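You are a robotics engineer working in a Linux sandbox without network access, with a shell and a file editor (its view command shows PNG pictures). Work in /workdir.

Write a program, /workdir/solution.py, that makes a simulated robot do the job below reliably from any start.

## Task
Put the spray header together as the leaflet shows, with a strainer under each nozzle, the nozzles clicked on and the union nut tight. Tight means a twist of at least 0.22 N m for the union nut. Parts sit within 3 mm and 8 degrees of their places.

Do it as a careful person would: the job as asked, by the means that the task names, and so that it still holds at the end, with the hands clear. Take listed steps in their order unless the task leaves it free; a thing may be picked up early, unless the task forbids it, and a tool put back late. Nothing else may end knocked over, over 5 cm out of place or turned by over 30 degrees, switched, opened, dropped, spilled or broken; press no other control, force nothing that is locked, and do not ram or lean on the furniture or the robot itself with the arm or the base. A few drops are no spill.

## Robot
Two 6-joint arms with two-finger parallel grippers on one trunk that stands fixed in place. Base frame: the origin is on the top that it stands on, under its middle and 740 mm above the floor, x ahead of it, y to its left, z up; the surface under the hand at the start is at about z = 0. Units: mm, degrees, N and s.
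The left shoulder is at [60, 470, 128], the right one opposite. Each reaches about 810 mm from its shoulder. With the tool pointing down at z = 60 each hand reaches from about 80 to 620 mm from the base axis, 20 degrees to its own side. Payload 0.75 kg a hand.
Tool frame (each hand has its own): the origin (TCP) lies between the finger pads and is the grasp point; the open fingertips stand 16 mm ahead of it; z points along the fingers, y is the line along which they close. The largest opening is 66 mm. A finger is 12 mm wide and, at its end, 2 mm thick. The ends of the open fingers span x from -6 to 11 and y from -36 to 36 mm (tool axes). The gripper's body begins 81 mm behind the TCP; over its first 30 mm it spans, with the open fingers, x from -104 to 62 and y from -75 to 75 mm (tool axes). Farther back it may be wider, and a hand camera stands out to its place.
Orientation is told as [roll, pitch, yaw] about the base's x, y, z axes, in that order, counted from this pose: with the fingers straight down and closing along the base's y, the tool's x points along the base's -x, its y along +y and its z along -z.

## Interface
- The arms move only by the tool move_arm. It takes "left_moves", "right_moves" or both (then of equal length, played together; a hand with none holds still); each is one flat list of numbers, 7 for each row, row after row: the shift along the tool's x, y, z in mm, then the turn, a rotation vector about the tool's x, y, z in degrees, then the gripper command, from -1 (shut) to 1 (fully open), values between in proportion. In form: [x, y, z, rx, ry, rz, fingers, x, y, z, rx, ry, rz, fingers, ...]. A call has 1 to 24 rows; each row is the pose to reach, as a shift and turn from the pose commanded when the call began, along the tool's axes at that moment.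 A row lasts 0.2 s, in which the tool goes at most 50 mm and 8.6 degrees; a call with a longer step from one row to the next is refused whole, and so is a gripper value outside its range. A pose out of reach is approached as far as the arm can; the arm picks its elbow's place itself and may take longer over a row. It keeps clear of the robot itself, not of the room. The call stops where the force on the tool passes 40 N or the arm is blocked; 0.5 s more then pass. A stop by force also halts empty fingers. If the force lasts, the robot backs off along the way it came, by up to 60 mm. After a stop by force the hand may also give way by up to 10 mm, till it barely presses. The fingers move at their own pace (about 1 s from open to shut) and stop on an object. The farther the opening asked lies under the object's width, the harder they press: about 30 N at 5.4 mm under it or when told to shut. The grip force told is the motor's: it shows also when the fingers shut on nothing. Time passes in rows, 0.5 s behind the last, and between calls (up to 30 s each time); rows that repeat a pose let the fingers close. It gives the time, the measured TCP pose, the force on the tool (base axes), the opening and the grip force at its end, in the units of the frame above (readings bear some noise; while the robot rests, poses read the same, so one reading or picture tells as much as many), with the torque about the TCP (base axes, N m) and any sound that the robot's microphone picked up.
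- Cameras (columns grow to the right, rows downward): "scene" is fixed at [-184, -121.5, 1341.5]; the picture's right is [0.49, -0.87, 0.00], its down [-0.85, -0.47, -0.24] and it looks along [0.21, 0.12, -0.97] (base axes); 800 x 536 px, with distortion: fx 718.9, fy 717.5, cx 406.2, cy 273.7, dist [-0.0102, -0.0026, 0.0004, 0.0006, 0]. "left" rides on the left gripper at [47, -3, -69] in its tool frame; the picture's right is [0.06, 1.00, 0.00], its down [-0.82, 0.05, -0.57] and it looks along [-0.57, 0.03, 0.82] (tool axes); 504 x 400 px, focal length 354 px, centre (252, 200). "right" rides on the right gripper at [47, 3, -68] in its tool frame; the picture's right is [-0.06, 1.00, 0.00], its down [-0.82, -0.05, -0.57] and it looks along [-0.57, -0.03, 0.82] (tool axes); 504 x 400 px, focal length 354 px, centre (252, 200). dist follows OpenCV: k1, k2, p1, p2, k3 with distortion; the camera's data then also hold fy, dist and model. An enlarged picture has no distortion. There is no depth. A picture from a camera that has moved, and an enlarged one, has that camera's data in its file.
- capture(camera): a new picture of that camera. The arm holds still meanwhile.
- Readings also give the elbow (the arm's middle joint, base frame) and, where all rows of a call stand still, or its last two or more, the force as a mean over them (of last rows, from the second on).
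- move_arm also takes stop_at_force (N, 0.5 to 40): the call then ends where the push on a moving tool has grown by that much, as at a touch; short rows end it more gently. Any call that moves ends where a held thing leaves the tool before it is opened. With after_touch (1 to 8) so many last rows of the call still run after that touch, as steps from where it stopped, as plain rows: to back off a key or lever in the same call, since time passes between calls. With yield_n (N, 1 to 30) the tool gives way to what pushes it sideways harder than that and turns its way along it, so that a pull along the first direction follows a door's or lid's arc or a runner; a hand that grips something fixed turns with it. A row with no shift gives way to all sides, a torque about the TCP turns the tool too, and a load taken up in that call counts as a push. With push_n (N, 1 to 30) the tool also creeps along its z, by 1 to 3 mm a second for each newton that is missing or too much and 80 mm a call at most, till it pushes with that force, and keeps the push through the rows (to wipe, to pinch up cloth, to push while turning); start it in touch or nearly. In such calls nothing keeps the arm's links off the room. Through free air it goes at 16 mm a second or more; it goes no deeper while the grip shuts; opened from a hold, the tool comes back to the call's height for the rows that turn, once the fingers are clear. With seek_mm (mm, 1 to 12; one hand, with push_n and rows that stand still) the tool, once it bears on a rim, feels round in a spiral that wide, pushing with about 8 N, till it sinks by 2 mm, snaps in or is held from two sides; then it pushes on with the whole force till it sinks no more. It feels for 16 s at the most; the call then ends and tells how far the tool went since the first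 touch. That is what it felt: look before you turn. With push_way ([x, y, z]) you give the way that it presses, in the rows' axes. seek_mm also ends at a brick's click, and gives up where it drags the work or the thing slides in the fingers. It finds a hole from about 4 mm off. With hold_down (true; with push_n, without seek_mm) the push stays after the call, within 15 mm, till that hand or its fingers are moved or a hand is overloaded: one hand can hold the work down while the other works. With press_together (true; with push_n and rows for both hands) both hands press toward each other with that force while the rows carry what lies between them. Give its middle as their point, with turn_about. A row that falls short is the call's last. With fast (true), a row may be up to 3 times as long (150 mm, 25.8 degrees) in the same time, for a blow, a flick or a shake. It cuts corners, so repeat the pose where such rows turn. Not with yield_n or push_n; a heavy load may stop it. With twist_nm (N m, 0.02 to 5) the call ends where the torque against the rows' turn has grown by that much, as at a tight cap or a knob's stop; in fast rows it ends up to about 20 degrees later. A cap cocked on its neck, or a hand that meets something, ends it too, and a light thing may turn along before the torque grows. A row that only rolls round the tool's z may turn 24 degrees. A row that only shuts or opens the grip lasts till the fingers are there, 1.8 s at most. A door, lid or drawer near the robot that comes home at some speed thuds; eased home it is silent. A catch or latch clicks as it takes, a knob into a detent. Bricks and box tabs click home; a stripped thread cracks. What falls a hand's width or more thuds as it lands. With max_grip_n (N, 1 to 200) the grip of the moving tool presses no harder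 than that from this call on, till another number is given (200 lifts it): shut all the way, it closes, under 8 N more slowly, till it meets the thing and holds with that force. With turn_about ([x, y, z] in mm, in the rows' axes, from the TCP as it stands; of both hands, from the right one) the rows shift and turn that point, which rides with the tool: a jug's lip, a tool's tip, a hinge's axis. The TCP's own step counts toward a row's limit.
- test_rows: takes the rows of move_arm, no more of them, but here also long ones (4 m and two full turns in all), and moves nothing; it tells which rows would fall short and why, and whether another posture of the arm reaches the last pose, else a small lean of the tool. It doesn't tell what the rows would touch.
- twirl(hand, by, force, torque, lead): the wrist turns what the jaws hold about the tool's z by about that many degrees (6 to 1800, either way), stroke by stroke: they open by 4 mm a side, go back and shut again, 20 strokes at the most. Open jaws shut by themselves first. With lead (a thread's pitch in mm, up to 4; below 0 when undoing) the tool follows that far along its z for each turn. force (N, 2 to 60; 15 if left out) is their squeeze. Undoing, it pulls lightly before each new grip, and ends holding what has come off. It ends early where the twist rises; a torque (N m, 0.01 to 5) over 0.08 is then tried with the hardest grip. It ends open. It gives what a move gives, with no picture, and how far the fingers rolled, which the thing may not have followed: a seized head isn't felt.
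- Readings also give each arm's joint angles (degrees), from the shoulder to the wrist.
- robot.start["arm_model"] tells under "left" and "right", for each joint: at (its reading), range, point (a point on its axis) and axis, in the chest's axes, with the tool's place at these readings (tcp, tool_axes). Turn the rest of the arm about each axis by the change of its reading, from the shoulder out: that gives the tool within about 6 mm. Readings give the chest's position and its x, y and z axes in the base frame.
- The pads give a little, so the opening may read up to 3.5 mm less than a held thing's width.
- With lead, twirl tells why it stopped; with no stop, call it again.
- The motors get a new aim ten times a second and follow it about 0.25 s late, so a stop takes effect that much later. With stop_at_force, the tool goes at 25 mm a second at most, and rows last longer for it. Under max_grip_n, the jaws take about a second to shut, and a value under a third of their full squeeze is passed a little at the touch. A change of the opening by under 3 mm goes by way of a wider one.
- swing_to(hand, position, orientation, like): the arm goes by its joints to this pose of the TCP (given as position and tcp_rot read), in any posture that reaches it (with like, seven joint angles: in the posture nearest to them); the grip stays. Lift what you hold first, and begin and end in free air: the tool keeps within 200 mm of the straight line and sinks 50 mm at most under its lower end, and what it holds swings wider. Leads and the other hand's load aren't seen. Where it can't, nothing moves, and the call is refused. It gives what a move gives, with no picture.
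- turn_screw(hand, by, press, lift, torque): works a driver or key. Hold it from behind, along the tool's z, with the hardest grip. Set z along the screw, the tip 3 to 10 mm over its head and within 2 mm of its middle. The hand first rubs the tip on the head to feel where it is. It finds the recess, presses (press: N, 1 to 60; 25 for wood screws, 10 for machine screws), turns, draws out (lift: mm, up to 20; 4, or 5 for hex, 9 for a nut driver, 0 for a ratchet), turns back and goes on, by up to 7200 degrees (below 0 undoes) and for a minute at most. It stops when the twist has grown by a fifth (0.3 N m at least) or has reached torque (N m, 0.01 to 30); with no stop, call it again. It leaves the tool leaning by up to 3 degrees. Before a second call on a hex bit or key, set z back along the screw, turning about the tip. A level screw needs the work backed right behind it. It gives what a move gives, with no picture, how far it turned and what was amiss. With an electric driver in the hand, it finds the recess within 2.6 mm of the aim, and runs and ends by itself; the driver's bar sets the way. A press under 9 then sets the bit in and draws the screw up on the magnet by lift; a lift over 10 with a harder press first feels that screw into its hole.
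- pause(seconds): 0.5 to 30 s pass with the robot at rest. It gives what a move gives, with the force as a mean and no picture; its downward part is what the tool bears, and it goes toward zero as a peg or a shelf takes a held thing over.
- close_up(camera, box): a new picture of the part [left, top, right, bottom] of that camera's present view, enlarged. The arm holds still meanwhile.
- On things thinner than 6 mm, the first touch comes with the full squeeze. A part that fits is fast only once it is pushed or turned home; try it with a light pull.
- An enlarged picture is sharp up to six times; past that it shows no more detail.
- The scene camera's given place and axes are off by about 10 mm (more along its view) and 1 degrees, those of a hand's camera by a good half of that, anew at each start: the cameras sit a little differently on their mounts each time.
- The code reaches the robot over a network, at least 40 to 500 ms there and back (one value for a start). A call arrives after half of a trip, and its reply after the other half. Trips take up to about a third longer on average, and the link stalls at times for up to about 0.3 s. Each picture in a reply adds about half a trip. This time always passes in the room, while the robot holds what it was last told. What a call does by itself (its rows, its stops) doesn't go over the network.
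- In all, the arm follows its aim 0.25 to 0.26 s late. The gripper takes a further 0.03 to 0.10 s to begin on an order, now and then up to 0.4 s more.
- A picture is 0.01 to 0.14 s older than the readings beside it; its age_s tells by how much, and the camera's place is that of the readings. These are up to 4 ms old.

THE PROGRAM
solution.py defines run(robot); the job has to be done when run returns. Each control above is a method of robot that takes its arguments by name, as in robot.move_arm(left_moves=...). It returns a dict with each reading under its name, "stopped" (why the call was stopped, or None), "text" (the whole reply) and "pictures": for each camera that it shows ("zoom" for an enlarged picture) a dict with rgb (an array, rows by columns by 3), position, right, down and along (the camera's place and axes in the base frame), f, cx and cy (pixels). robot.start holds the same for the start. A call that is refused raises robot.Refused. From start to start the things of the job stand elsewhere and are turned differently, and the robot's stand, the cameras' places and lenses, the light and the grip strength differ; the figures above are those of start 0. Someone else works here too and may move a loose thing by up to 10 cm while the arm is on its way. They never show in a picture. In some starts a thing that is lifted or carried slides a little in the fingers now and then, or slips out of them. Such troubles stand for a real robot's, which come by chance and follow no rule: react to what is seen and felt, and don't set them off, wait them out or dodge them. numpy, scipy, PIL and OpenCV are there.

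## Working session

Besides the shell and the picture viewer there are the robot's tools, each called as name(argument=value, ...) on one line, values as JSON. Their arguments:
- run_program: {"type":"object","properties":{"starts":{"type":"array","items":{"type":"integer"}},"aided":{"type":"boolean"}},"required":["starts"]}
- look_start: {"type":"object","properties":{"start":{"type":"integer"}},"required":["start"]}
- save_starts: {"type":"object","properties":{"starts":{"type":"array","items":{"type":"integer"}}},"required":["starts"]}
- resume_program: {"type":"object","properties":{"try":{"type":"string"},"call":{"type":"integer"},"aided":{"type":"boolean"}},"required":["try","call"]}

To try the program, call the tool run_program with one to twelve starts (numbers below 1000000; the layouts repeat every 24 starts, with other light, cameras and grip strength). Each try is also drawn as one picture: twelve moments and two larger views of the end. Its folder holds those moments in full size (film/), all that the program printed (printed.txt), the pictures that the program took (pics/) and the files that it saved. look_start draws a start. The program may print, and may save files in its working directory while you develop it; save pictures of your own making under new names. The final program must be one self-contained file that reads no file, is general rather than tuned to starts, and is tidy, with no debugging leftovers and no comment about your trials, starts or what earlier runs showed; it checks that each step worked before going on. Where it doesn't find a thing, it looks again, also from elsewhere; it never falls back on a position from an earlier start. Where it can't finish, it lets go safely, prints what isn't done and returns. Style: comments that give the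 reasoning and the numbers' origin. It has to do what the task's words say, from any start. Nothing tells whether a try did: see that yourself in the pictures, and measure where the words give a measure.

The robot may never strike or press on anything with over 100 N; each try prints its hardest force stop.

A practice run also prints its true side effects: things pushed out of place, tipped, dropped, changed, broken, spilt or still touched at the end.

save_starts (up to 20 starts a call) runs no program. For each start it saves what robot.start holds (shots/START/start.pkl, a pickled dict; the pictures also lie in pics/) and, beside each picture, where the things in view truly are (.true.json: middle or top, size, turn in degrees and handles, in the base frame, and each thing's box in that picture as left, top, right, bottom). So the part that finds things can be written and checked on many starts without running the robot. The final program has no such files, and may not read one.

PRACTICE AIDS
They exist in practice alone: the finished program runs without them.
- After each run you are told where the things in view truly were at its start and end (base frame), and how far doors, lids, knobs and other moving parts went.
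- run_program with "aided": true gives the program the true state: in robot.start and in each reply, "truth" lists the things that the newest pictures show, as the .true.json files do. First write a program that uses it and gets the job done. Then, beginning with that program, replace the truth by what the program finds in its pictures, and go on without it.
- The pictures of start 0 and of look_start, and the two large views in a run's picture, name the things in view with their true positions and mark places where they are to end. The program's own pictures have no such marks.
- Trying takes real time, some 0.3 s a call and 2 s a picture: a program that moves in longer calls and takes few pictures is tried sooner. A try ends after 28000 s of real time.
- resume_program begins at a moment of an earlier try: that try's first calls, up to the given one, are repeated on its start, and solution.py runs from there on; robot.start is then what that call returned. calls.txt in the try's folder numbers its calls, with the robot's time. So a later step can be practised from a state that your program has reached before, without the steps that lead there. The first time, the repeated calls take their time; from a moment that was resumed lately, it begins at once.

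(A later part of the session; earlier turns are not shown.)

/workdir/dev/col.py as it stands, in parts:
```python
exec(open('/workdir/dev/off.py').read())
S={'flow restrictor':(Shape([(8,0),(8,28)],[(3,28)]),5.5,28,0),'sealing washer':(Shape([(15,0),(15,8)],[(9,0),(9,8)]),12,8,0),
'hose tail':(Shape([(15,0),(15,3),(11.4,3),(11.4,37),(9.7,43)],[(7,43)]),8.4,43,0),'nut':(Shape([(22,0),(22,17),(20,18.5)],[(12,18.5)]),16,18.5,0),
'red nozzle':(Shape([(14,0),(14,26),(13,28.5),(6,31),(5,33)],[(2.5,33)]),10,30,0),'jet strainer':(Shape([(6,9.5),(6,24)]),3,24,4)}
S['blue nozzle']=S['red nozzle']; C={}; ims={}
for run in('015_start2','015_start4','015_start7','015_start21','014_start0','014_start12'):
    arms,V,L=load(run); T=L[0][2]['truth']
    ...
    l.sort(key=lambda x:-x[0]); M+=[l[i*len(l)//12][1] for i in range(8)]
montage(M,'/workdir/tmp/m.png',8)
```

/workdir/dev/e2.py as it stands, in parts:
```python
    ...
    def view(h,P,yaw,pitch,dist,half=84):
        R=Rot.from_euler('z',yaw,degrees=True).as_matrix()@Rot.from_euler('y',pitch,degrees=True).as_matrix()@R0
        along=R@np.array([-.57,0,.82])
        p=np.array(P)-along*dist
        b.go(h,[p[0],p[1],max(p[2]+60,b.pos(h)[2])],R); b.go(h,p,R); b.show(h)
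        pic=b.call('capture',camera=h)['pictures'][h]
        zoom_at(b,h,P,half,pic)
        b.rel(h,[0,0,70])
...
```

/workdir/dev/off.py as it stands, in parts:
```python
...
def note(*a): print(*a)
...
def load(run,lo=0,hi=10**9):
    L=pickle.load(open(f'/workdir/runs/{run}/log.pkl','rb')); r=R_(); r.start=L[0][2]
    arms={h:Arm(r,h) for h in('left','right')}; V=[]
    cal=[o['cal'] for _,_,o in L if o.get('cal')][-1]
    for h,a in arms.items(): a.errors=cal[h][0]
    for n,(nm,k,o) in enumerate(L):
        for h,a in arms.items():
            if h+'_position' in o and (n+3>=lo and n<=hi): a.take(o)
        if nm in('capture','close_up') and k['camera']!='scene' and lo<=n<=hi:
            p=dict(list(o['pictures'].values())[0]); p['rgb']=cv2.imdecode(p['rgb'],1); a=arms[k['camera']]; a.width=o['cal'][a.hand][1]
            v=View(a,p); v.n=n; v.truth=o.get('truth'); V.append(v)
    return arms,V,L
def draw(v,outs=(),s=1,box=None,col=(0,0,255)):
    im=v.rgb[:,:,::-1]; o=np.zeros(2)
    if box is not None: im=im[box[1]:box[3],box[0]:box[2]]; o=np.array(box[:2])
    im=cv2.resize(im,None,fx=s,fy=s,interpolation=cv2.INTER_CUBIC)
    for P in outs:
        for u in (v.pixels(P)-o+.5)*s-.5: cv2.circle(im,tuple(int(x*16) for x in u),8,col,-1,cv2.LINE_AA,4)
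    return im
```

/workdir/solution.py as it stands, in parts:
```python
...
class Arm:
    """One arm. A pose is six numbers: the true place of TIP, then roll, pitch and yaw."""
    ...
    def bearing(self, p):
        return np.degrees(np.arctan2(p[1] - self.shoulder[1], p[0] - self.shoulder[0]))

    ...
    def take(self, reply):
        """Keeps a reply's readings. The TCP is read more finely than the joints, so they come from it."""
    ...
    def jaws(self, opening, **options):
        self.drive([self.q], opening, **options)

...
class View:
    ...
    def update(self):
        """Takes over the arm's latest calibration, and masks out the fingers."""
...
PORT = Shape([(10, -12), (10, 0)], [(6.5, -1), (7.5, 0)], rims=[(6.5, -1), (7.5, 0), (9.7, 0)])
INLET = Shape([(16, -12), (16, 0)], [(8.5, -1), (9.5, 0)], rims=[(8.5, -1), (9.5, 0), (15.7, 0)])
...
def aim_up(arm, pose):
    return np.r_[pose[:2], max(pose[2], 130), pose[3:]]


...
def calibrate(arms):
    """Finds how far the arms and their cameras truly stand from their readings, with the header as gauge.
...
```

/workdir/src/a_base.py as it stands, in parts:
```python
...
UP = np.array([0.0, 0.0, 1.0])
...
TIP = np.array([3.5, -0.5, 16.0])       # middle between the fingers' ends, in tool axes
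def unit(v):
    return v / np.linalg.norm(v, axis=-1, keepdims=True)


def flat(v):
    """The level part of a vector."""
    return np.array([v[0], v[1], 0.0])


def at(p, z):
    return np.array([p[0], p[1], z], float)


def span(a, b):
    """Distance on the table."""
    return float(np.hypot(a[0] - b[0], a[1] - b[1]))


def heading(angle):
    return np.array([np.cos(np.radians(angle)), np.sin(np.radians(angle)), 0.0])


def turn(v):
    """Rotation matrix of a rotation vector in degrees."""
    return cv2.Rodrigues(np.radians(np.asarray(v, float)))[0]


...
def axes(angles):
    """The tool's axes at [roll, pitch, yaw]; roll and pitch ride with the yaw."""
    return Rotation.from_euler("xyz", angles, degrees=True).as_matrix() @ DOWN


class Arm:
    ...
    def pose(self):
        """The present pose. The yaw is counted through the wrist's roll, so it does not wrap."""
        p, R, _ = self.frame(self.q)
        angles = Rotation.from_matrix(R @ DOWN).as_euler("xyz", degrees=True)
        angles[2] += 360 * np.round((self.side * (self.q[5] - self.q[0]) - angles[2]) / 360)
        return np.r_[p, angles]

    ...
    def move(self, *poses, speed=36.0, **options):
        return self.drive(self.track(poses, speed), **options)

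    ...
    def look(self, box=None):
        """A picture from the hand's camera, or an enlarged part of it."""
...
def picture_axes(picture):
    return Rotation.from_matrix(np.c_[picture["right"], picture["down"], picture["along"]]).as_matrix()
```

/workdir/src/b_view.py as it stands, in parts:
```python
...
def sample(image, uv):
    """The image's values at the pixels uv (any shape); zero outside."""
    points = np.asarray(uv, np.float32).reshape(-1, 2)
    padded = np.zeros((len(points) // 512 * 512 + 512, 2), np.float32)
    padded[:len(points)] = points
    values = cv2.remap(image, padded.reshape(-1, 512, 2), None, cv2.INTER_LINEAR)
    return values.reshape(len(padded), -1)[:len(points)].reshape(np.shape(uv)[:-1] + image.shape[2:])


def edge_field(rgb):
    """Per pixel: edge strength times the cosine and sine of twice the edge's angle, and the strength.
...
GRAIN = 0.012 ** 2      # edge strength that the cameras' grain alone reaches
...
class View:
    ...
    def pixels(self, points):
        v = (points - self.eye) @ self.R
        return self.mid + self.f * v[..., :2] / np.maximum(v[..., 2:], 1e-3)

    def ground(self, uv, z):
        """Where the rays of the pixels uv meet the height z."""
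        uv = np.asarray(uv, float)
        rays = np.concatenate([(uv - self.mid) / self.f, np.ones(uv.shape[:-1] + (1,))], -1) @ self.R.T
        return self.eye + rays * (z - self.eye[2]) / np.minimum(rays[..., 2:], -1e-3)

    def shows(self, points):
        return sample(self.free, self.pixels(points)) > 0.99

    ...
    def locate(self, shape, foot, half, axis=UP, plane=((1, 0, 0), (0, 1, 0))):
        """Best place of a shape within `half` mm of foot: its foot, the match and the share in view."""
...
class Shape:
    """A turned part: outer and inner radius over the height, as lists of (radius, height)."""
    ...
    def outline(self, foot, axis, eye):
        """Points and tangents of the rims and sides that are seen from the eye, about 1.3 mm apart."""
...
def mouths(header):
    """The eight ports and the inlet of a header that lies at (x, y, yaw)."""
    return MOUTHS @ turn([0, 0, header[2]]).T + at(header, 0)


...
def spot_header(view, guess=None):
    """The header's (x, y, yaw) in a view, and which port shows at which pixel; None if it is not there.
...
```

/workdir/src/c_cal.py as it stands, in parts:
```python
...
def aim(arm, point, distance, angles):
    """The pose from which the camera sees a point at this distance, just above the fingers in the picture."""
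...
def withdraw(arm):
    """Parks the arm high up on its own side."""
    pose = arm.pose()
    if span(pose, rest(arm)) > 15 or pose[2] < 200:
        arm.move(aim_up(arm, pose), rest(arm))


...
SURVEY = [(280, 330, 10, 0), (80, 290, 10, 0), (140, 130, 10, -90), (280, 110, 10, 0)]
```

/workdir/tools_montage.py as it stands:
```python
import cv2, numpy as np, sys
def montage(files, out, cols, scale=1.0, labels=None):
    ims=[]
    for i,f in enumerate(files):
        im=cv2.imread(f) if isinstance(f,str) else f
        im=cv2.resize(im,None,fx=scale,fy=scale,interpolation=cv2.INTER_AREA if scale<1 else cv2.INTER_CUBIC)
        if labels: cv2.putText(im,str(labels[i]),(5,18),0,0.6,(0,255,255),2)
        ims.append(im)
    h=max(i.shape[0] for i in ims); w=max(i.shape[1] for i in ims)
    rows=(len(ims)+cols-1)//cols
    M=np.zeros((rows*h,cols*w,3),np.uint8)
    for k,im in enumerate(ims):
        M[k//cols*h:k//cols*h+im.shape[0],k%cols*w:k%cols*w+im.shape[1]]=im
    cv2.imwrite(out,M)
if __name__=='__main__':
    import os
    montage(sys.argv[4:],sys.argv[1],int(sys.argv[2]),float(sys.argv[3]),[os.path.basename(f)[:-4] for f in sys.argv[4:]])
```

View /workdir/start0/pics/000_scene.png

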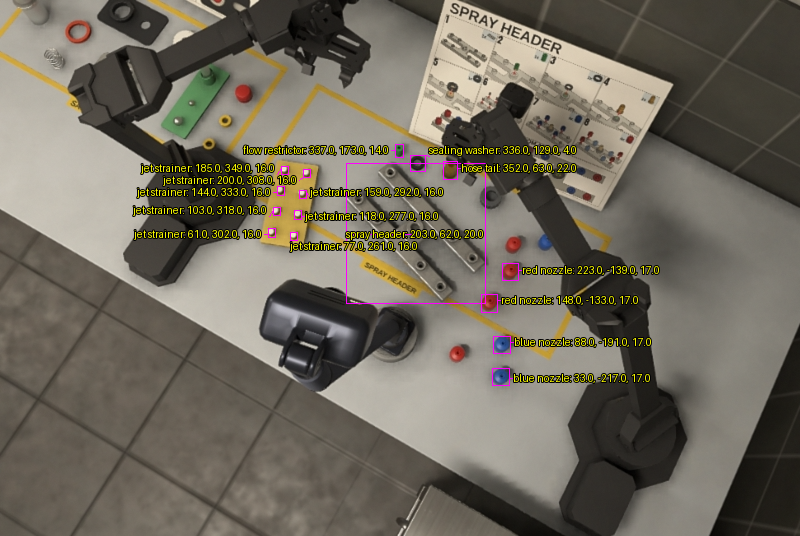

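```bash
cd /workdir; cat > src/d_find.py <<'EOF'


# The parts

class Kind:
    """A sort of part: its shape, its colour, and a ring (radius, height) on its top that shows this colour."""

    def __init__(self, name, colour, shape, probe, rims):
        self.name, self.colour, self.shape, self.probe, self.rims = name, colour, shape, probe, rims


NOZZLE = Shape([(14, 0), (14, 26), (13, 28.5), (6, 31), (5, 33)], [(2.5, 33)])
RESTRICTOR = Kind("flow restrictor", "green", Shape([(8, 0), (8, 28)], [(3, 28)]), (5.5, 28), (8, 3))
WASHER = Kind("washer", "dark", Shape([(15, 0), (15, 8)], [(9, 0), (9, 8)]), (12, 8), (15, 9))
TAIL = Kind("hose tail", "brass", Shape([(15, 0), (15, 3), (11.4, 3), (11.4, 37), (9.7, 43)], [(7, 43)]), (8.4, 43), (9.7, 7))
NUT = Kind("union nut", "dark", Shape([(22, 0), (22, 17), (20, 18.5)], [(12, 18.5)]), (16, 18.5), (21, 12))
STRAINER = Kind("strainer", "white", Shape([(6, 9.5), (6, 24)]), (3, 24), (6,))
BLUE = Kind("blue nozzle", "blue", NOZZLE, (9, 28), (13.5,))
RED = Kind("red nozzle", "red", NOZZLE, (9, 28), (13.5,))
KINDS = [RESTRICTOR, WASHER, TAIL, NUT, STRAINER, BLUE, RED]


def tint(view, colour):
    """Mask of the pixels of a colour. The limits lie about halfway between the parts' colours and grey."""
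    g = np.log(view.rgb.astype(np.float32) + 10)
    red, blue, light = g[..., 0] - g[..., 1], g[..., 2] - g[..., 1], g.mean(2)
    light = light - np.percentile(light[view.free > 0][::20], 60)
    grey = (abs(red) < 0.2) & (abs(blue) < 0.25)
    mask = {"red": (red > 0.5) & (blue > -0.4), "blue": (blue > 0.3) & (red < -0.2), "green": (red < -0.3) & (blue < -0.2),
            "brass": (red > 0.08) & (red < 0.45) & (blue < -0.28), "dark": grey & (light < -0.45), "white": grey & (light > -0.15)}
    return mask[colour] * view.free


def ring(r, z=0.0, count=24):
    return np.array([r * heading(a) + z * UP for a in np.arange(count) * 360 / count])


def candidates(view, z, radii, mask=None, probe=0):
    """Places at height z where a view shows circles of these radii, and how clearly.

    With a mask, the share of it on a circle of radius `probe` counts too.
    """
    scale, reach = 1.5, 1.1 * (view.eye[2] - z)
    corners = view.ground([[0, 0], [0, 399], [503, 0], [503, 399]], z)[:, :2]
    low, high = (np.clip(c, view.eye[:2] - reach, view.eye[:2] + reach) for c in (corners.min(0), corners.max(0)))
    xy = np.stack(np.meshgrid(*(np.arange(a, b + 1, 1 / scale) for a, b in zip(low, high))), -1)
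    uv = view.pixels(np.dstack([xy, np.full(xy.shape[:2], float(z))])).astype(np.float32)
    e = edge_field(cv2.remap(view.rgb, uv, None, cv2.INTER_CUBIC, borderMode=cv2.BORDER_REPLICATE))
    size = int(scale * (max(radii) + 2))
    x, y = np.meshgrid(*[np.arange(-size, size + 1) / scale] * 2)

    def circles(radii):
        weights = sum(np.exp(-(np.hypot(x, y) - r) ** 2) for r in radii)
        return weights / weights.sum()

    score = sum(cv2.filter2D(e[..., i] / (e[..., 2] + GRAIN / 2), -1, circles(radii) * wave(2 * np.arctan2(y, x)))
                for i, wave in enumerate((np.cos, np.sin)))
    if mask is not None:
        score *= cv2.filter2D(cv2.remap(mask, uv, None, cv2.INTER_LINEAR), -1, circles([probe]))
    peaks = (score == cv2.dilate(score, np.ones((17, 17)))) & (score > 0.2)
    order = np.argsort(-score[peaks])[:30]
    return xy[peaks][order], score[peaks][order]


def examine(view, kind, foot, half):
    """The best place for a part of this kind near foot, and how sure it is that one stands there (0 to 1)."""
    foot, match, share = view.locate(kind.shape, foot, half)
    probe = foot + ring(*kind.probe)
    probe = probe[view.shows(probe)]
    if share < 0.6 or len(probe) < 12:
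        return foot, 0.0
    return foot, match * min(1.0, sample(tint(view, kind.colour), view.pixels(probe)).mean() / 0.75)


def standing(view, kind, z=0.0):
    """All parts of a kind that stand at height z in a view: (foot, sureness)."""
    places, _ = candidates(view, z + kind.probe[1], kind.rims, tint(view, kind.colour), kind.probe[0])
    found = [examine(view, kind, at(p, z), 3) for p in places]
    return [(foot, sure) for foot, sure in found if sure > 0.4]
EOF
cat > dev/f1.py <<'EOF'
exec(open('/workdir/dev/off.py').read())
import time
for run in('015_start2','015_start4','015_start7','015_start21'):
    arms,V,L=load(run); T=L[0][2]['truth']; t0=time.time()
    for k in KINDS:
        F=[]
        for v in V[-8:]:
            for p,s in standing(v,k,4 if k is STRAINER else 0):
                for f in F:
                    if span(f[0],p)<9: f[1].append(round(s,2)); f[2].append(round(span(f[0],p),1)); break
                else: F.append([p,[round(s,2)],[]])
        print(run,k.name,len(F),' | '.join(f"{f[0][0]:.0f},{f[0][1]:.0f} {f[1]}" for f in F).replace('np.float32','').replace('np.float64',''))
    print(time.time()-t0)
EOF
python3 dev/f1.py
```

```text
015_start2 flow restrictor 1 287,284 [0.86, 0.84, 0.85]
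015_start2 washer 7 294,103 [0.83, 0.94] | 87,-89 [(0.44)] | 465,-64 [0.85] | 326,-38 [0.56] | 259,183 [(0.42)] | 242,-2 [(0.57), (0.42)] | 252,192 [(0.48)]
015_start2 hose tail 2 234,495 [0.47] | 348,39 [0.83]
015_start2 union nut 4 203,86 [(0.43)] | 318,-37 [0.77] | 325,-43 [0.61] | 310,-29 [0.52]
015_start2 strainer 21 519,-191 [0.43] | 526,198 [0.42] | 170,311 [0.78] | 39,299 [0.97] | 167,354 [0.8] | 79,347 [0.86] | 123,350 [0.79] | 126,307 [0.8] | 83,303 [0.89] | 35,343 [0.88] | 137,196 [0.41] | 136,156 [0.48, 0.42] | 425,101 [0.63] | 442,187 [0.45] | 557,-88 [0.66] | 454,87 [0.56] | 515,273 [0.41] | 412,23 [0.43] | 468,150 [0.42] | 218,93 [0.48] | 473,178 [0.42]
015_start2 blue nozzle 5 300,-181 [0.79, 0.7, 0.76, 0.88] | 225,-289 [0.88, 0.76, 0.74] | 69,-204 [0.86] | 139,-119 [0.85, 0.76] | 139,-95 [0.42]
015_start2 red nozzle 5 118,-199 [0.82, 0.9] | 73,-86 [0.81, 0.76] | 235,-139 [0.8, 0.9, 0.66] | 95,7 [0.74, 0.75] | 301,511 [0.52]
27.581128358840942
015_start4 flow restrictor 1 357,-36 [0.88]
015_start4 washer 15 442,-326 [0.88] | 358,-243 [0.51, 0.5] | 285,-203 [(0.52)] | 269,-158 [0.78] | 185,-193 [(0.47)] | 134,-64 [(0.43)] | 293,-215 [(0.56)] | 342,-90 [0.93, 0.76] | 285,-223 [(0.66)] | 262,-167 [(0.43)] | 212,534 [0.45] | 201,-152 [0.51] | 218,-63 [(0.6)] | 134,-96 [(0.51)] | 198,-8 [(0.47)]
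015_start4 hose tail 8 342,-155 [0.66, 0.83] | 228,313 [0.85] | 156,309 [0.52] | 207,308 [0.41] | 146,128 [(0.42)] | 127,165 [0.43] | 230,290 [0.46] | 226,164 [0.41]
015_start4 union nut 4 351,-244 [0.81, 0.82] | 339,-244 [0.44] | 204,-115 [(0.41)] | 196,-137 [(0.47), (0.48)]
015_start4 strainer 25 535,-148 [0.43] | 554,-151 [0.43] | 103,112 [0.71, 0.81, 0.81] | 143,131 [0.73, 0.93] | 551,-323 [0.42] | 439,-76 [0.55] | 432,-103 [0.43] | 533,-230 [0.48] | 417,-158 [0.61] | 445,-176 [0.55] | 469,-89 [0.53] | 462,-116 [0.46] | 518,-16 [(0.41)] | 220,170 [0.79, 0.81, 0.84, 0.87] | 339,424 [0.47, 0.44] | 504,353 [0.42] | 559,353 [0.41] | 480,351 [0.42] | 491,352 [0.42] | 202,207 [0.8, 0.87] | 83,149 [0.81, 0.9] | 162,188 [0.86, 0.96] | 347,484 [0.42] | 124,168 [0.97] | 183,148 [0.88]
015_start4 blue nozzle 5 353,-318 [0.8, 0.67, 0.64] | 211,-392 [0.89, 0.78] | 81,-340 [0.88] | 338,-449 [0.6] | 328,-313 [0.41]
015_start4 red nozzle 7 295,-313 [0.87, 0.65, 0.76] | 229,-334 [0.89, 0.77] | 144,-303 [0.86] | 42,-275 [0.93] | 216,-329 [0.42] | 295,310 [0.6, 0.55, 0.53] | 469,477 [0.51]
30.348209857940674
015_start7 flow restrictor 1 364,192 [0.85]
015_start7 washer 11 284,103 [0.81, 0.73, 0.86, 0.94] | 282,39 [0.48, 0.44] | 52,-143 [(0.48)] | 484,2 [0.8] | 226,189 [(0.45)] | 138,188 [(0.43)] | 216,-1 [(0.47)] | 221,199 [(0.43)] | 483,-25 [(0.64)] | 290,33 [0.44] | 280,28 [0.52]
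015_start7 hose tail 3 103,74 [0.42] | 214,496 [0.43] | 360,55 [0.79]
015_start7 union nut 6 276,34 [0.84, 0.78, 0.73, 0.63] | 269,24 [0.48] | 175,89 [(0.41)] | 216,-49 [(0.4)] | 130,-45 [(0.4)] | 283,27 [0.6]
015_start7 strainer 21 216,-54 [0.49] | 525,-118 [0.4] | 511,-118 [0.41] | 342,334 [0.77, 0.77] | 281,327 [0.92, 0.83] | 213,382 [0.88, 0.83] | 274,389 [0.86, 0.84] | 314,300 [0.8, 0.78] | 240,416 [0.81, 0.83] | 247,355 [0.95, 0.8] | 308,361 [0.83, 0.78] | 458,204 [0.48] | 464,229 [0.57] | 497,206 [0.53] | 504,291 [0.43] | 532,290 [0.42] | 502,303 [0.45, 0.46] | 491,292 [0.42] | 224,130 [0.47] | 446,162 [0.51] | 476,152 [0.51]
015_start7 blue nozzle 4 159,-270 [0.81] | 143,-209 [0.79] | 91,-228 [0.84] | 301,-52 [0.8, 0.7]
015_start7 red nozzle 5 119,-94 [0.76, 0.83, 0.74] | 39,-136 [0.84, 0.84] | 182,-98 [0.85, 0.72] | 360,-124 [0.53, 0.75] | 280,513 [0.54]
29.695341110229492
015_start21 flow restrictor 1 371,177 [0.86]
015_start21 washer 12 484,54 [0.67] | 361,-77 [0.63] | 283,215 [(0.47)] | 190,213 [(0.47)] | 279,161 [(0.67)] | 188,22 [(0.5)] | 190,-39 [(0.55)] | 279,-34 [(0.47)] | 277,27 [(0.66), (0.43)] | 394,76 [0.91] | 485,23 [0.82] | 233,101 [(0.41)]
015_start21 hose tail 4 218,497 [0.47] | 233,343 [0.46] | 179,352 [0.47] | 334,50 [0.82]
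015_start21 union nut 3 190,-34 [0.4] | 352,-76 [0.8] | 276,-24 [(0.42)]
015_start21 strainer 14 241,387 [0.86, 0.79] | 229,345 [0.97, 0.78] | 283,374 [0.81, 0.79] | 325,362 [0.79, 0.81] | 313,319 [0.8, 0.85, 0.73] | 271,332 [0.89, 0.8] | 473,251 [0.5] | 199,398 [0.84, 0.79] | 481,277 [0.64] | 515,258 [0.58] | 507,232 [0.43] | 524,346 [0.43, 0.41, 0.41] | 185,355 [0.81] | 475,263 [0.4]
015_start21 blue nozzle 5 286,-284 [0.79, 0.67, 0.72] | 193,-280 [0.78] | 312,-198 [0.67, 0.79] | 89,-186 [0.79, 0.85] | 300,-197 [0.41]
015_start21 red nozzle 6 114,-111 [0.66, 0.8, 0.73] | 196,-118 [0.82, 0.69] | 144,-157 [0.86] | 253,-115 [0.41, 0.88] | 286,516 [0.54] | 262,-114 [0.67]
28.645695686340332
```

```bash
cd /workdir; rm -f tmp/m.png; cat > dev/f2.py <<'EOF'
exec(open('/workdir/dev/off.py').read())
arms,V,L=load('015_start4'); M=[]
for v in V[-8:]:
    for k,p in ((TAIL,(228,313)),(TAIL,(342,-155)),(RED,(295,310)),(NUT,(351,-244)),(WASHER,(269,-158))):
        p=at(p,0)
        if not v.shows(p): continue
        q,s=examine(v,k,p,4); u=v.pixels(q+[0,0,15]).astype(int); n=45
        if n<u[0]<504-n and n<u[1]<400-n:
            im=draw(v,[k.shape.outline(q,UP,v.eye)[0]],3,[u[0]-n,u[1]-n,u[0]+n,u[1]+n],(0,255,255)); cv2.putText(im,f'{k.name} {s:.2f}',(3,15),0,.5,(255,0,255),1); M.append(im)
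montage(M,'tmp/m.png',5)
EOF
python3 dev/f2.py
```

```text
(no output)
```

View /workdir/tmp/m.png

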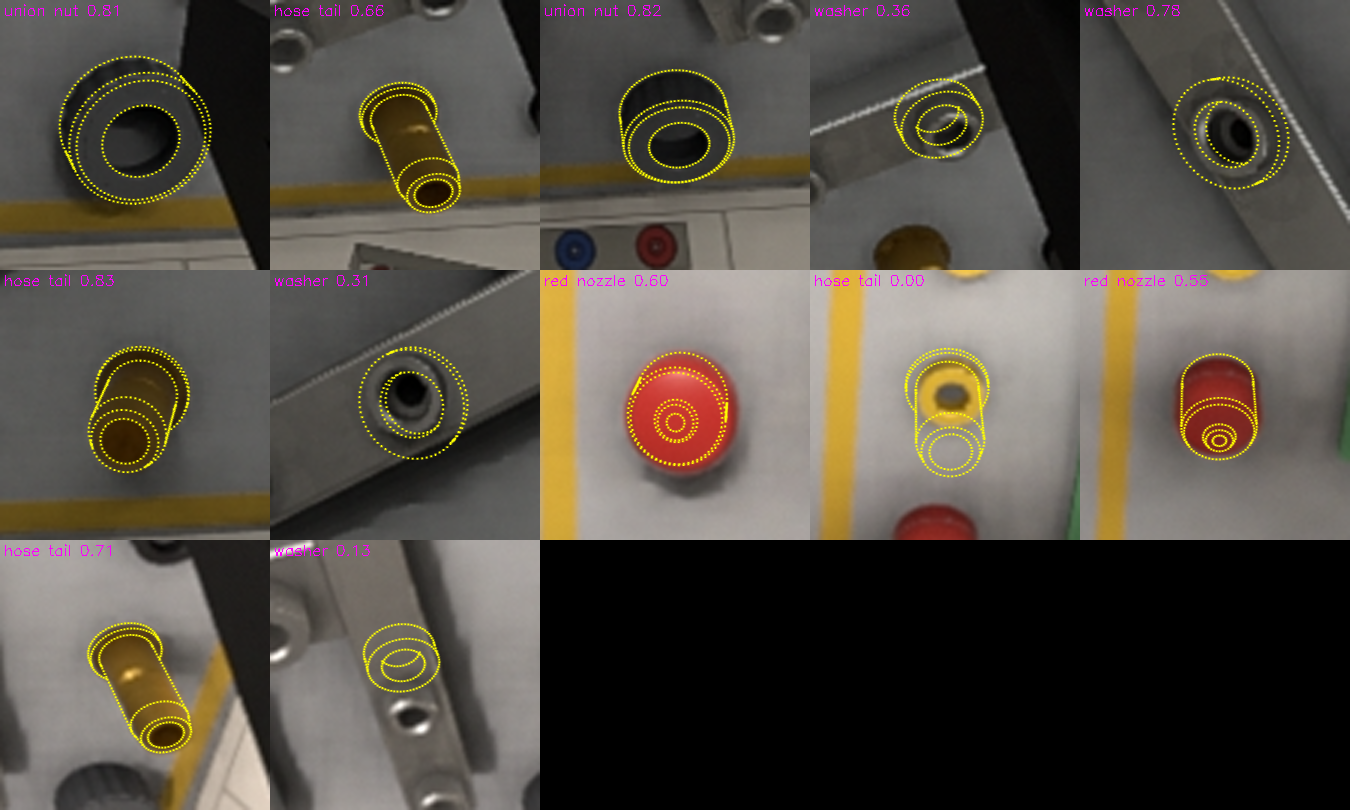

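```bash
cd /workdir; cat > dev/l1.py <<'EOF'
exec(open('/workdir/dev/off.py').read())
for s in range(24):
    S=pickle.load(open(f'shots/{s}/start.pkl','rb')); p=S['pictures']['scene']
    if s==0:
        R=picture_axes(p); e=np.array(p['position'])
        def ray(u): return R@np.array([(u[0]-p['cx'])/p['f'],(u[1]-p['cy'])/p['f'],1])
        g=lambda u:e+ray(u)*(-e[2]/ray(u)[2])
        a,b=g((410,134)),g((600,210)); print(a,b,span(a,b)); d=unit(b-a)
        r=ray((673,83)); t=((b-e)@d)/(r@d); print(e+t*r, e+t*r-b)
M=[]
for s in (2,3,7,9,13,21):
    M.append(cv2.imread(f'shots/{s}/pics/000_scene.png'))
montage(M,'tmp/m.png',3,0.7)
EOF
rm -f tmp/m.png; python3 dev/l1.py
```

```text
[366.25 178.66   0.  ] [ 407.91 -226.37    0.  ] 407.16060246964855
[ 535.39 -213.26  286.65] [127.49  13.11 286.65]
```

View /workdir/tmp/m.png

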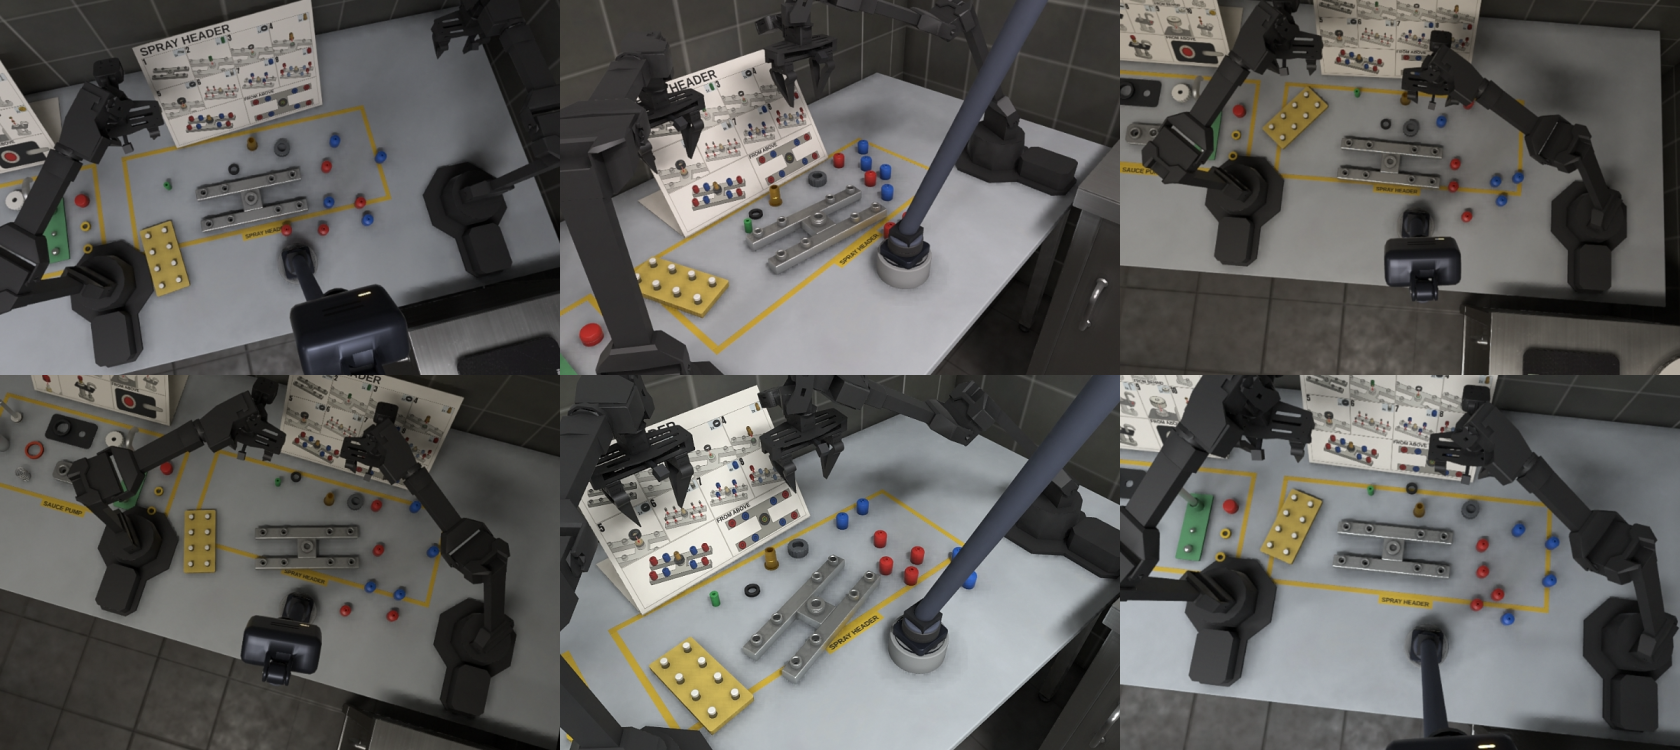

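```bash
cd /workdir; cat > src/e_world.py <<'EOF'


class Part:
    """One part: where its foot is and which way its axis points; seat is its mouth once it is fitted."""

    def __init__(self, kind, foot, axis=UP):
        self.kind, self.foot, self.axis, self.seat = kind, foot, axis, None


def hand_points(opening):
    """Points on the fingers, the camera and the gripper's body, from TIP in tool axes."""
    points = [(x, side * y, -h) for h in (0, 6, 13, 22, 32, 45, 60, 78) for side in (-1, 1)
              for x in (-5 - 0.35 * h, 0, 5 + 0.15 * h) for y in (opening / 2, min(opening / 2 + 1.5 + 0.58 * h, 75))]
    points += [(x, y, -66) for x in (28, 48, 68) for y in (-24, 0, 24)]
    points += [(x, y, -h) for h in (97, 127) for x in np.linspace(-107, 59, 9) for y in np.linspace(-75, 75, 8)]
    return np.array(points, float)


class Bench:
    """What is known of the table: the header's place, the parts, and the room that is left among them."""

    def __init__(self, arms, header):
        self.arms, self.header, self.parts = arms, header, []
        self.back = 430.0       # the leaflet's foot

    def posts(self, but=None):
        """Everything on the table as upright cylinders: x, y, radius, top."""
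        bars = [(a, b, 0) for a in np.linspace(-130, 130, 21) for b in (-42, 42)]
        posts = [(*p[:2], 18, 24) for p in bars @ turn([0, 0, self.header[2]]).T + at(self.header, 0)]
        posts += [(*p[:2], 10, 36) for p in mouths(self.header)[:8]]
        posts += [(*self.header[:2], 33, 28), (*self.header[:2], 16, 40), (0, 0, 50, 70), (0, 0, 18, 2000)]
        posts += [post for arm in self.arms for post in ((*arm.shoulder[:2], 105, 25), (*arm.shoulder[:2], 55, 170))]
        for part in self.parts:
            shape = part.kind.shape
            if part is not but:
                for p in np.linspace(part.foot, part.foot + shape.height * part.axis, 3):
                    posts.append((*p[:2], shape.radius, p[2] + shape.radius * span(part.axis, UP)))
        return np.array(posts)

    def room(self, pose, opening, posts):
        """The least distance in mm between the hand in this pose and anything else."""
        p = pose[:3] + hand_points(opening) @ axes(pose[3:]).T
        aside = np.hypot(p[:, None, 0] - posts[:, 0], p[:, None, 1] - posts[:, 1]) - posts[:, 2]
        leaflet = 0.9 * (self.back + 0.42 * p[:, 2] - p[:, 0])       # it leans back by 24 degrees
        return min(np.maximum(aside, p[:, None, 2] - posts[:, 3]).min(), leaflet.min())

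    def on_header(self, p, margin=0.0):
        a, b, _ = abs(flat(p - at(self.header, 0)) @ turn([0, 0, self.header[2]]))
        return (a < 140 + margin and abs(b - 42) < 15 + margin) or (a < 25 + margin and b < 42)

    def vote(self, views, kind):
        """The places where the views show parts of a kind, surest first. Every view that covers a place has a say."""
        z, places = kind.rest, []
        for foot, sure in sorted((hit for view in views for hit in standing(view, kind, z)), key=lambda hit: -hit[1]):
            if sure > 0.55 and foot[0] < 425 and not self.on_header(foot) and all(span(foot, p) > 2 * kind.shape.radius - 3 for p, _ in places):
                votes = sorted(examine(view, kind, foot, 3)[1] for view in views
                               if view.shows(foot + ring(kind.shape.radius, kind.shape.height)).all()
                               and span(foot, view.eye) < view.eye[2])
                places.append((foot, np.mean(votes[-3:] + [sure])))
        return sorted(places, key=lambda place: -place[1])

    def survey(self):
        views = []
        for arm, other in (self.arms[::-1], self.arms):
            withdraw(other)
            for x, y, pitch, yaw in SURVEY:
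                arm.move(aim(arm, np.array([x, y * arm.side, 0]), 330, [0, pitch, yaw * arm.side]))
                views.append(arm.look())
        self.list_parts(views)

    def list_parts(self, views):
        for kind in (NUT, BLUE, RED, TAIL, RESTRICTOR, WASHER, STRAINER):
            free = [(foot, sure) for foot, sure in self.vote(views, kind)
                    if sure > 0.55 and all(span(foot, part.foot) > part.kind.shape.radius for part in self.parts)]
            note(kind.name, [(int(f[0]), int(f[1]), round(float(s), 2)) for f, s in free])
            self.parts += [Part(kind, foot) for foot, _ in free[:kind.count]]
        self.back = max(part.foot[0] + part.kind.shape.radius + 15 for part in self.parts)
EOF
python3 - <<'EOF'
import re
s=open('/workdir/src/d_find.py').read()
s=s.replace('''    def __init__(self, name, colour, shape, probe, rims):
        self.name, self.colour, self.shape, self.probe, self.rims = name, colour, shape, probe, rims
''','''    def __init__(self, name, colour, shape, probe, rims, grip, count=1, rest=0.0):
        self.name, self.colour, self.shape, self.probe, self.rims = name, colour, shape, probe, rims
        self.grip, self.count, self.rest = grip, count, rest
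        self.width = 2 * np.interp(grip + 1, *shape.outer.T[::-1])
''')
s=s.replace('(5.5, 28), (8, 3))','(5.5, 28), (8, 3), 18)').replace('(12, 8), (15, 9))','(12, 8), (15, 9), 2)').replace('(8.4, 43), (9.7, 7))','(8.4, 43), (9.7, 7), 22)').replace('(16, 18.5), (21, 12))','(16, 18.5), (21, 12), 4)').replace('(3, 24), (6,))','(3, 24), (6,), 15, 8, 4.0)').replace('(9, 28), (13.5,))','(9, 28), (13.5,), 12, 4)')
open('/workdir/src/d_find.py','w').write(s)
EOF
cat > dev/f3.py <<'EOF'
exec(open('/workdir/dev/off.py').read())
import time
for run in('015_start2','015_start4','015_start7','015_start21'):
    arms,V,L=load(run); T=L[0][2]['truth']; t0=time.time()
    h=spot_header(V[0])[0]
    b=Bench(list(arms.values()),h); b.list_parts(V[-8:]); print(b.back,time.time()-t0)
EOF
python3 dev/f3.py
```

```text
union nut [(317, -36, 0.77)]
blue nozzle [(69, -204, 0.86), (224, -288, 0.84), (139, -118, 0.82), (299, -181, 0.8)]
red nozzle [(117, -198, 0.9), (235, -139, 0.87), (72, -85, 0.79), (95, 6, 0.75)]
hose tail [(348, 39, 0.83)]
flow restrictor [(286, 284, 0.85)]
washer [(292, 103, 0.94)]
strainer [(38, 298, 0.97), (82, 302, 0.89), (34, 342, 0.88), (78, 346, 0.86), (166, 354, 0.8), (126, 306, 0.8), (122, 350, 0.79), (170, 310, 0.78), (424, 100, 0.63)]
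378.4787375631708 35.14963364601135Traceback (most recent call last):
  File "/workdir/dev/f3.py", line 5, in <module>
    h=spot_header(V[0])[0]
      ~~~~~~~~~~~~~~~~~^^^
TypeError: 'NoneType' object is not subscriptable
```

```bash
cd /workdir; sed -i 's/h=spot_header(V\[0\])\[0\]/h=[x for x in map(spot_header,V[:3]) if x][0][0]/; s/for run in(.015_start2.,/for run in(/' dev/f3.py; python3 dev/f3.py
cat > dev/dbg.py <<'EOF'

import pickle,base64,zlib,traceback
np.set_printoptions(precision=2,suppress=True,linewidth=200)
SPY=[]
def note(*a): print('[%d %.0f]'%(SPY[0].n,SPY[0].t) if SPY else '',*[round(float(x),2) if isinstance(x,(float,np.floating)) else x for x in a],flush=True)
def true(name=None,near=None):
    T=[t for t in SPY[0].truth or [] if name is None or name in t['name']]
    if near is not None: T=sorted(T,key=lambda t:span(t['centre'],near))[:1]
    return [(t['name'],t['centre'],t['tilt'],t['foot_top_z'],t['yaw']) for t in T]
class Spy:
    def __init__(s,robot,state=None):
        s.r=robot; s.start=state['start'] if state else robot.start; s.Refused=robot.Refused; s.log=[('start',{},s.slim(s.start))]; s.n=state['n'] if state else 0; s.truth=robot.start.get('truth'); s.t=0; SPY.append(s); s.arms=[]; s.bench=None; s.states={}
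    def slim(s,o):
        d={a:b for a,b in o.items() if a not in('pictures',)}
        d['pictures']={c:{a:(b if a!='rgb' else cv2.imencode('.png',b)[1]) for a,b in p.items()} for c,p in o.get('pictures',{}).items()}
        if d['pictures']: d['cal']={a.hand:(a.errors.copy(),a.width) for a in getattr(s,'arms',[])}
        d['n']=s.__dict__.get('n',0)
        return d
    def __getattr__(s,name):
        if name=='arms': return []
        def f(**k):
            o=getattr(s.r,name)(**k); s.n+=1; d=s.slim(o)
            if name=='move_arm': d['pictures']={}
            s.log.append((name,k,d)); s.truth=o.get('truth',s.truth); s.t=o.get('time',s.t)
            return o
        return f
    def mark(s,b):
        st={k:v for k,v in s.start.items() if k not in('pictures','truth')}; st['pictures']={c:{a:x for a,x in p.items() if a!='rgb'} for c,p in s.start['pictures'].items()}
        s.states[s.n]=zlib.compress(pickle.dumps(dict(n=s.n,start=st,arms=[(a.errors,a.pull,a.opening,a.q) for a in s.arms],header=b.header,back=b.back,parts=[(KINDS.index(p.kind),{k:v for k,v in p.__dict__.items() if k!='kind'}) for p in b.parts])))
    def save(s): pickle.dump(s.log,open('log.pkl','wb')); pickle.dump(s.states,open('states.pkl','wb'))
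def begin(robot,cls=None):
    cls=cls or Bench
    state=pickle.loads(zlib.decompress(base64.b64decode(STATE))) if 'STATE' in globals() else None
    r=Spy(robot,state)
    if state:
        for p in r.start['pictures'].values(): p['rgb']=np.zeros((2,2,3),np.uint8)
    arms=r.arms=[Arm(r,h) for h in('left','right')]
    if state:
        o=robot.pause(seconds=0.5); r.n+=1
        for a,x in zip(arms,state['arms']): a.errors,a.pull,a.opening,a.q=x; a.take(o)
        b=cls(arms,state['header']); b.back=state['back']
        for k,d in state['parts']: p=Part(KINDS[k],None); p.__dict__.update(d); b.parts.append(p)
    else:
        for a in arms: withdraw(a)
        b=cls(arms,calibrate(arms)); b.survey(); r.mark(b)
    return r,b
EOF
sed -i "s/s.start=state\['start'\] if state else robot.start;/s.start=state['start'] if state else robot.start; [p.setdefault('rgb',np.zeros((2,2,3),np.uint8)) for p in s.start['pictures'].values()];/" dev/dbg.py
cat > mk.py <<'EOF'
# usage: mk.py experiment.py [run call]  -> builds solution.py for practice
import sys,glob,pickle,base64
s=''.join(open(f).read() for f in sorted(glob.glob('src/*.py')))+open('dev/dbg.py').read()+open(sys.argv[1]).read()
if len(sys.argv)>2:
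    S=pickle.load(open(f'runs/{sys.argv[2]}/states.pkl','rb'))
    if len(sys.argv)==3: print(list(S)); sys.exit()
    s+='\nSTATE=%r\n'%base64.b64encode(S[int(sys.argv[3])])
open('solution.py','w').write(s); compile(s,'solution.py','exec')
EOF
cat > dev/p1.py <<'EOF'
def settle(arm,pose,heights=(26,18,12,7,3,0),**o):
    for h in heights:
        s=arm.move(pose+np.r_[0,0,h,0,0,0],**o)
        note('  h',h,arm.pose()[:3]-pose[:3],arm.force,s)
        if s: return s
def best_yaw(b,arm,p,opening,part,pref=0):
    posts=b.posts(part); mid=arm.bearing(p)
    c=[(min(b.room(np.r_[p,0,0,y],opening,posts),10)-abs(y-pref)/90,y) for y in np.arange(-240,241,15) if abs(y-mid)<160]
    note('yaw',max(c)); return max(c)[1]
def pick(b,arm,part):
    k=part.kind; op=min(k.width+16,66)
    yaw=best_yaw(b,arm,part.foot+k.grip*UP,op,part)
    hover=np.r_[part.foot+(k.shape.height+55)*UP,0,0,yaw]
    arm.move(aim_up(arm,arm.pose()),np.r_[hover[:2],130,hover[3:]],hover,opening=op)
    v=arm.look(); foot,sure=examine(v,k,part.foot,8); note('pick',k.name,foot,sure,foot-part.foot); part.foot=foot
    g=np.r_[foot+k.grip*UP,0,0,yaw]
    settle(arm,g,(24,12,5,0))
    before=arm.pose(); arm.jaws(0); p=arm.pose(); note('grip',arm.width,p[:3]-g[:3],p-before,arm.force)
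    R=axes(p[3:]); held=(foot-p[:3])@R; ax=UP@R; held[1]=0-ax[1]*0
    arm.move(np.r_[p[:2],130,p[3:]]); note('lifted',arm.width)
    return held,ax
def see_held(v,k,held,ax):
    foot,m,share=v.locate(k.shape,v.tip+v.tool@held,3,v.tool@ax,v.tool.T[:2])
    note('held',(foot-v.tip)@v.tool,held,m,share); return (foot-v.tip)@v.tool
def place(b,arm,part,held,ax,mouth,rim,seat,shape=None,z=None):
    k=part.kind; m=mouths(b.header)[mouth]
    yaw=best_yaw(b,arm,at(m,seat+k.grip),k.width+10,part)
    R=axes([0,0,yaw]); hover=np.r_[at(m,rim+45)-R@held-R[:,0]*(k.shape.radius+2),0,0,yaw]
    arm.move(np.r_[hover[:2],130,hover[3:]],hover)
    v=arm.look(); held=see_held(v,k,held,ax)
    q,mt,sh=v.locate(shape or (PORT if mouth<8 else INLET),m if z is None else at(m,z),4); note('target',q-m,mt,sh)
    g=np.r_[at(q,rim)-R@held,0,0,yaw]
    settle(arm,g,(22,15,10,6,2))
    note(true(k.name.split()[-1],m))
    settle(arm,g,np.arange(-2,seat-rim-.1,-4),stop_at_force=15)
    note('foot z',(arm.pose()[:3]+R@held)[2],true(k.name.split()[-1],m))
    arm.look()
    return g
def release(arm,part,b):
    arm.jaws(part.kind.width+10); p=arm.pose(); arm.move(np.r_[p[:2],130,p[3:]]); arm.look(); note('after',true(part.kind.name.split()[-1],p),true('header'))
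    SPY[0].mark(b)
def first(b,k): return [p for p in b.parts if p.kind is k and p.seat is None][0]
def run(robot):
    r,b=begin(robot); L,R=b.arms
    try:
        p=first(b,RESTRICTOR); h,ax=pick(b,L,p); place(b,L,p,h,ax,8,40,22); p.seat=8; p.foot=at(b.header,26); release(L,p,b)
        p=first(b,WASHER); h,ax=pick(b,L,p); place(b,L,p,h,ax,8,54,36,RESTRICTOR.shape,26); p.seat=8; p.foot=at(b.header,40); release(L,p,b)
    except Exception: traceback.print_exc()
    finally: r.save()
EOF
python3 mk.py dev/p1.py
```

```text
union nut [(351, -242, 0.82)]
blue nozzle [(81, -340, 0.88), (211, -392, 0.85), (353, -317, 0.76), (338, -448, 0.6)]
red nozzle [(41, -274, 0.93), (143, -302, 0.86), (228, -333, 0.85), (295, -312, 0.8), (295, 310, 0.57)]
hose tail [(342, -157, 0.83), (228, 313, 0.57)]
flow restrictor [(357, -36, 0.88)]
washer [(341, -90, 0.93)]
strainer [(123, 167, 0.97), (163, 187, 0.96), (182, 147, 0.88), (143, 127, 0.87), (83, 148, 0.86), (222, 167, 0.85), (202, 206, 0.84), (103, 109, 0.79), (417, -157, 0.61)]
388.60540880596386 39.95045351982117
union nut [(275, 33, 0.78)]
blue nozzle [(90, -227, 0.84), (158, -269, 0.81), (300, -51, 0.8), (143, -208, 0.79)]
red nozzle [(39, -135, 0.84), (181, -97, 0.81), (117, -96, 0.79), (362, -124, 0.75)]
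hose tail [(359, 55, 0.79)]
flow restrictor [(363, 192, 0.85)]
washer [(283, 104, 0.9)]
strainer [(246, 355, 0.9), (280, 327, 0.89), (212, 382, 0.86), (274, 388, 0.85), (239, 414, 0.82), (308, 361, 0.81), (314, 300, 0.79), (341, 333, 0.77)]
391.1934822445254 33.33978247642517
union nut [(351, -76, 0.8)]
blue nozzle [(89, -184, 0.85), (192, -280, 0.78), (311, -198, 0.75), (286, -283, 0.75)]
red nozzle [(261, -112, 0.88), (144, -157, 0.86), (195, -117, 0.78), (114, -109, 0.77)]
hose tail [(333, 50, 0.82)]
flow restrictor [(370, 176, 0.86)]
washer [(393, 75, 0.91)]
strainer [(228, 344, 0.91), (270, 332, 0.86), (240, 386, 0.84), (198, 398, 0.82), (185, 355, 0.81), (312, 318, 0.81), (325, 360, 0.8), (282, 374, 0.8)]
423.54861930291776 39.67396306991577
```

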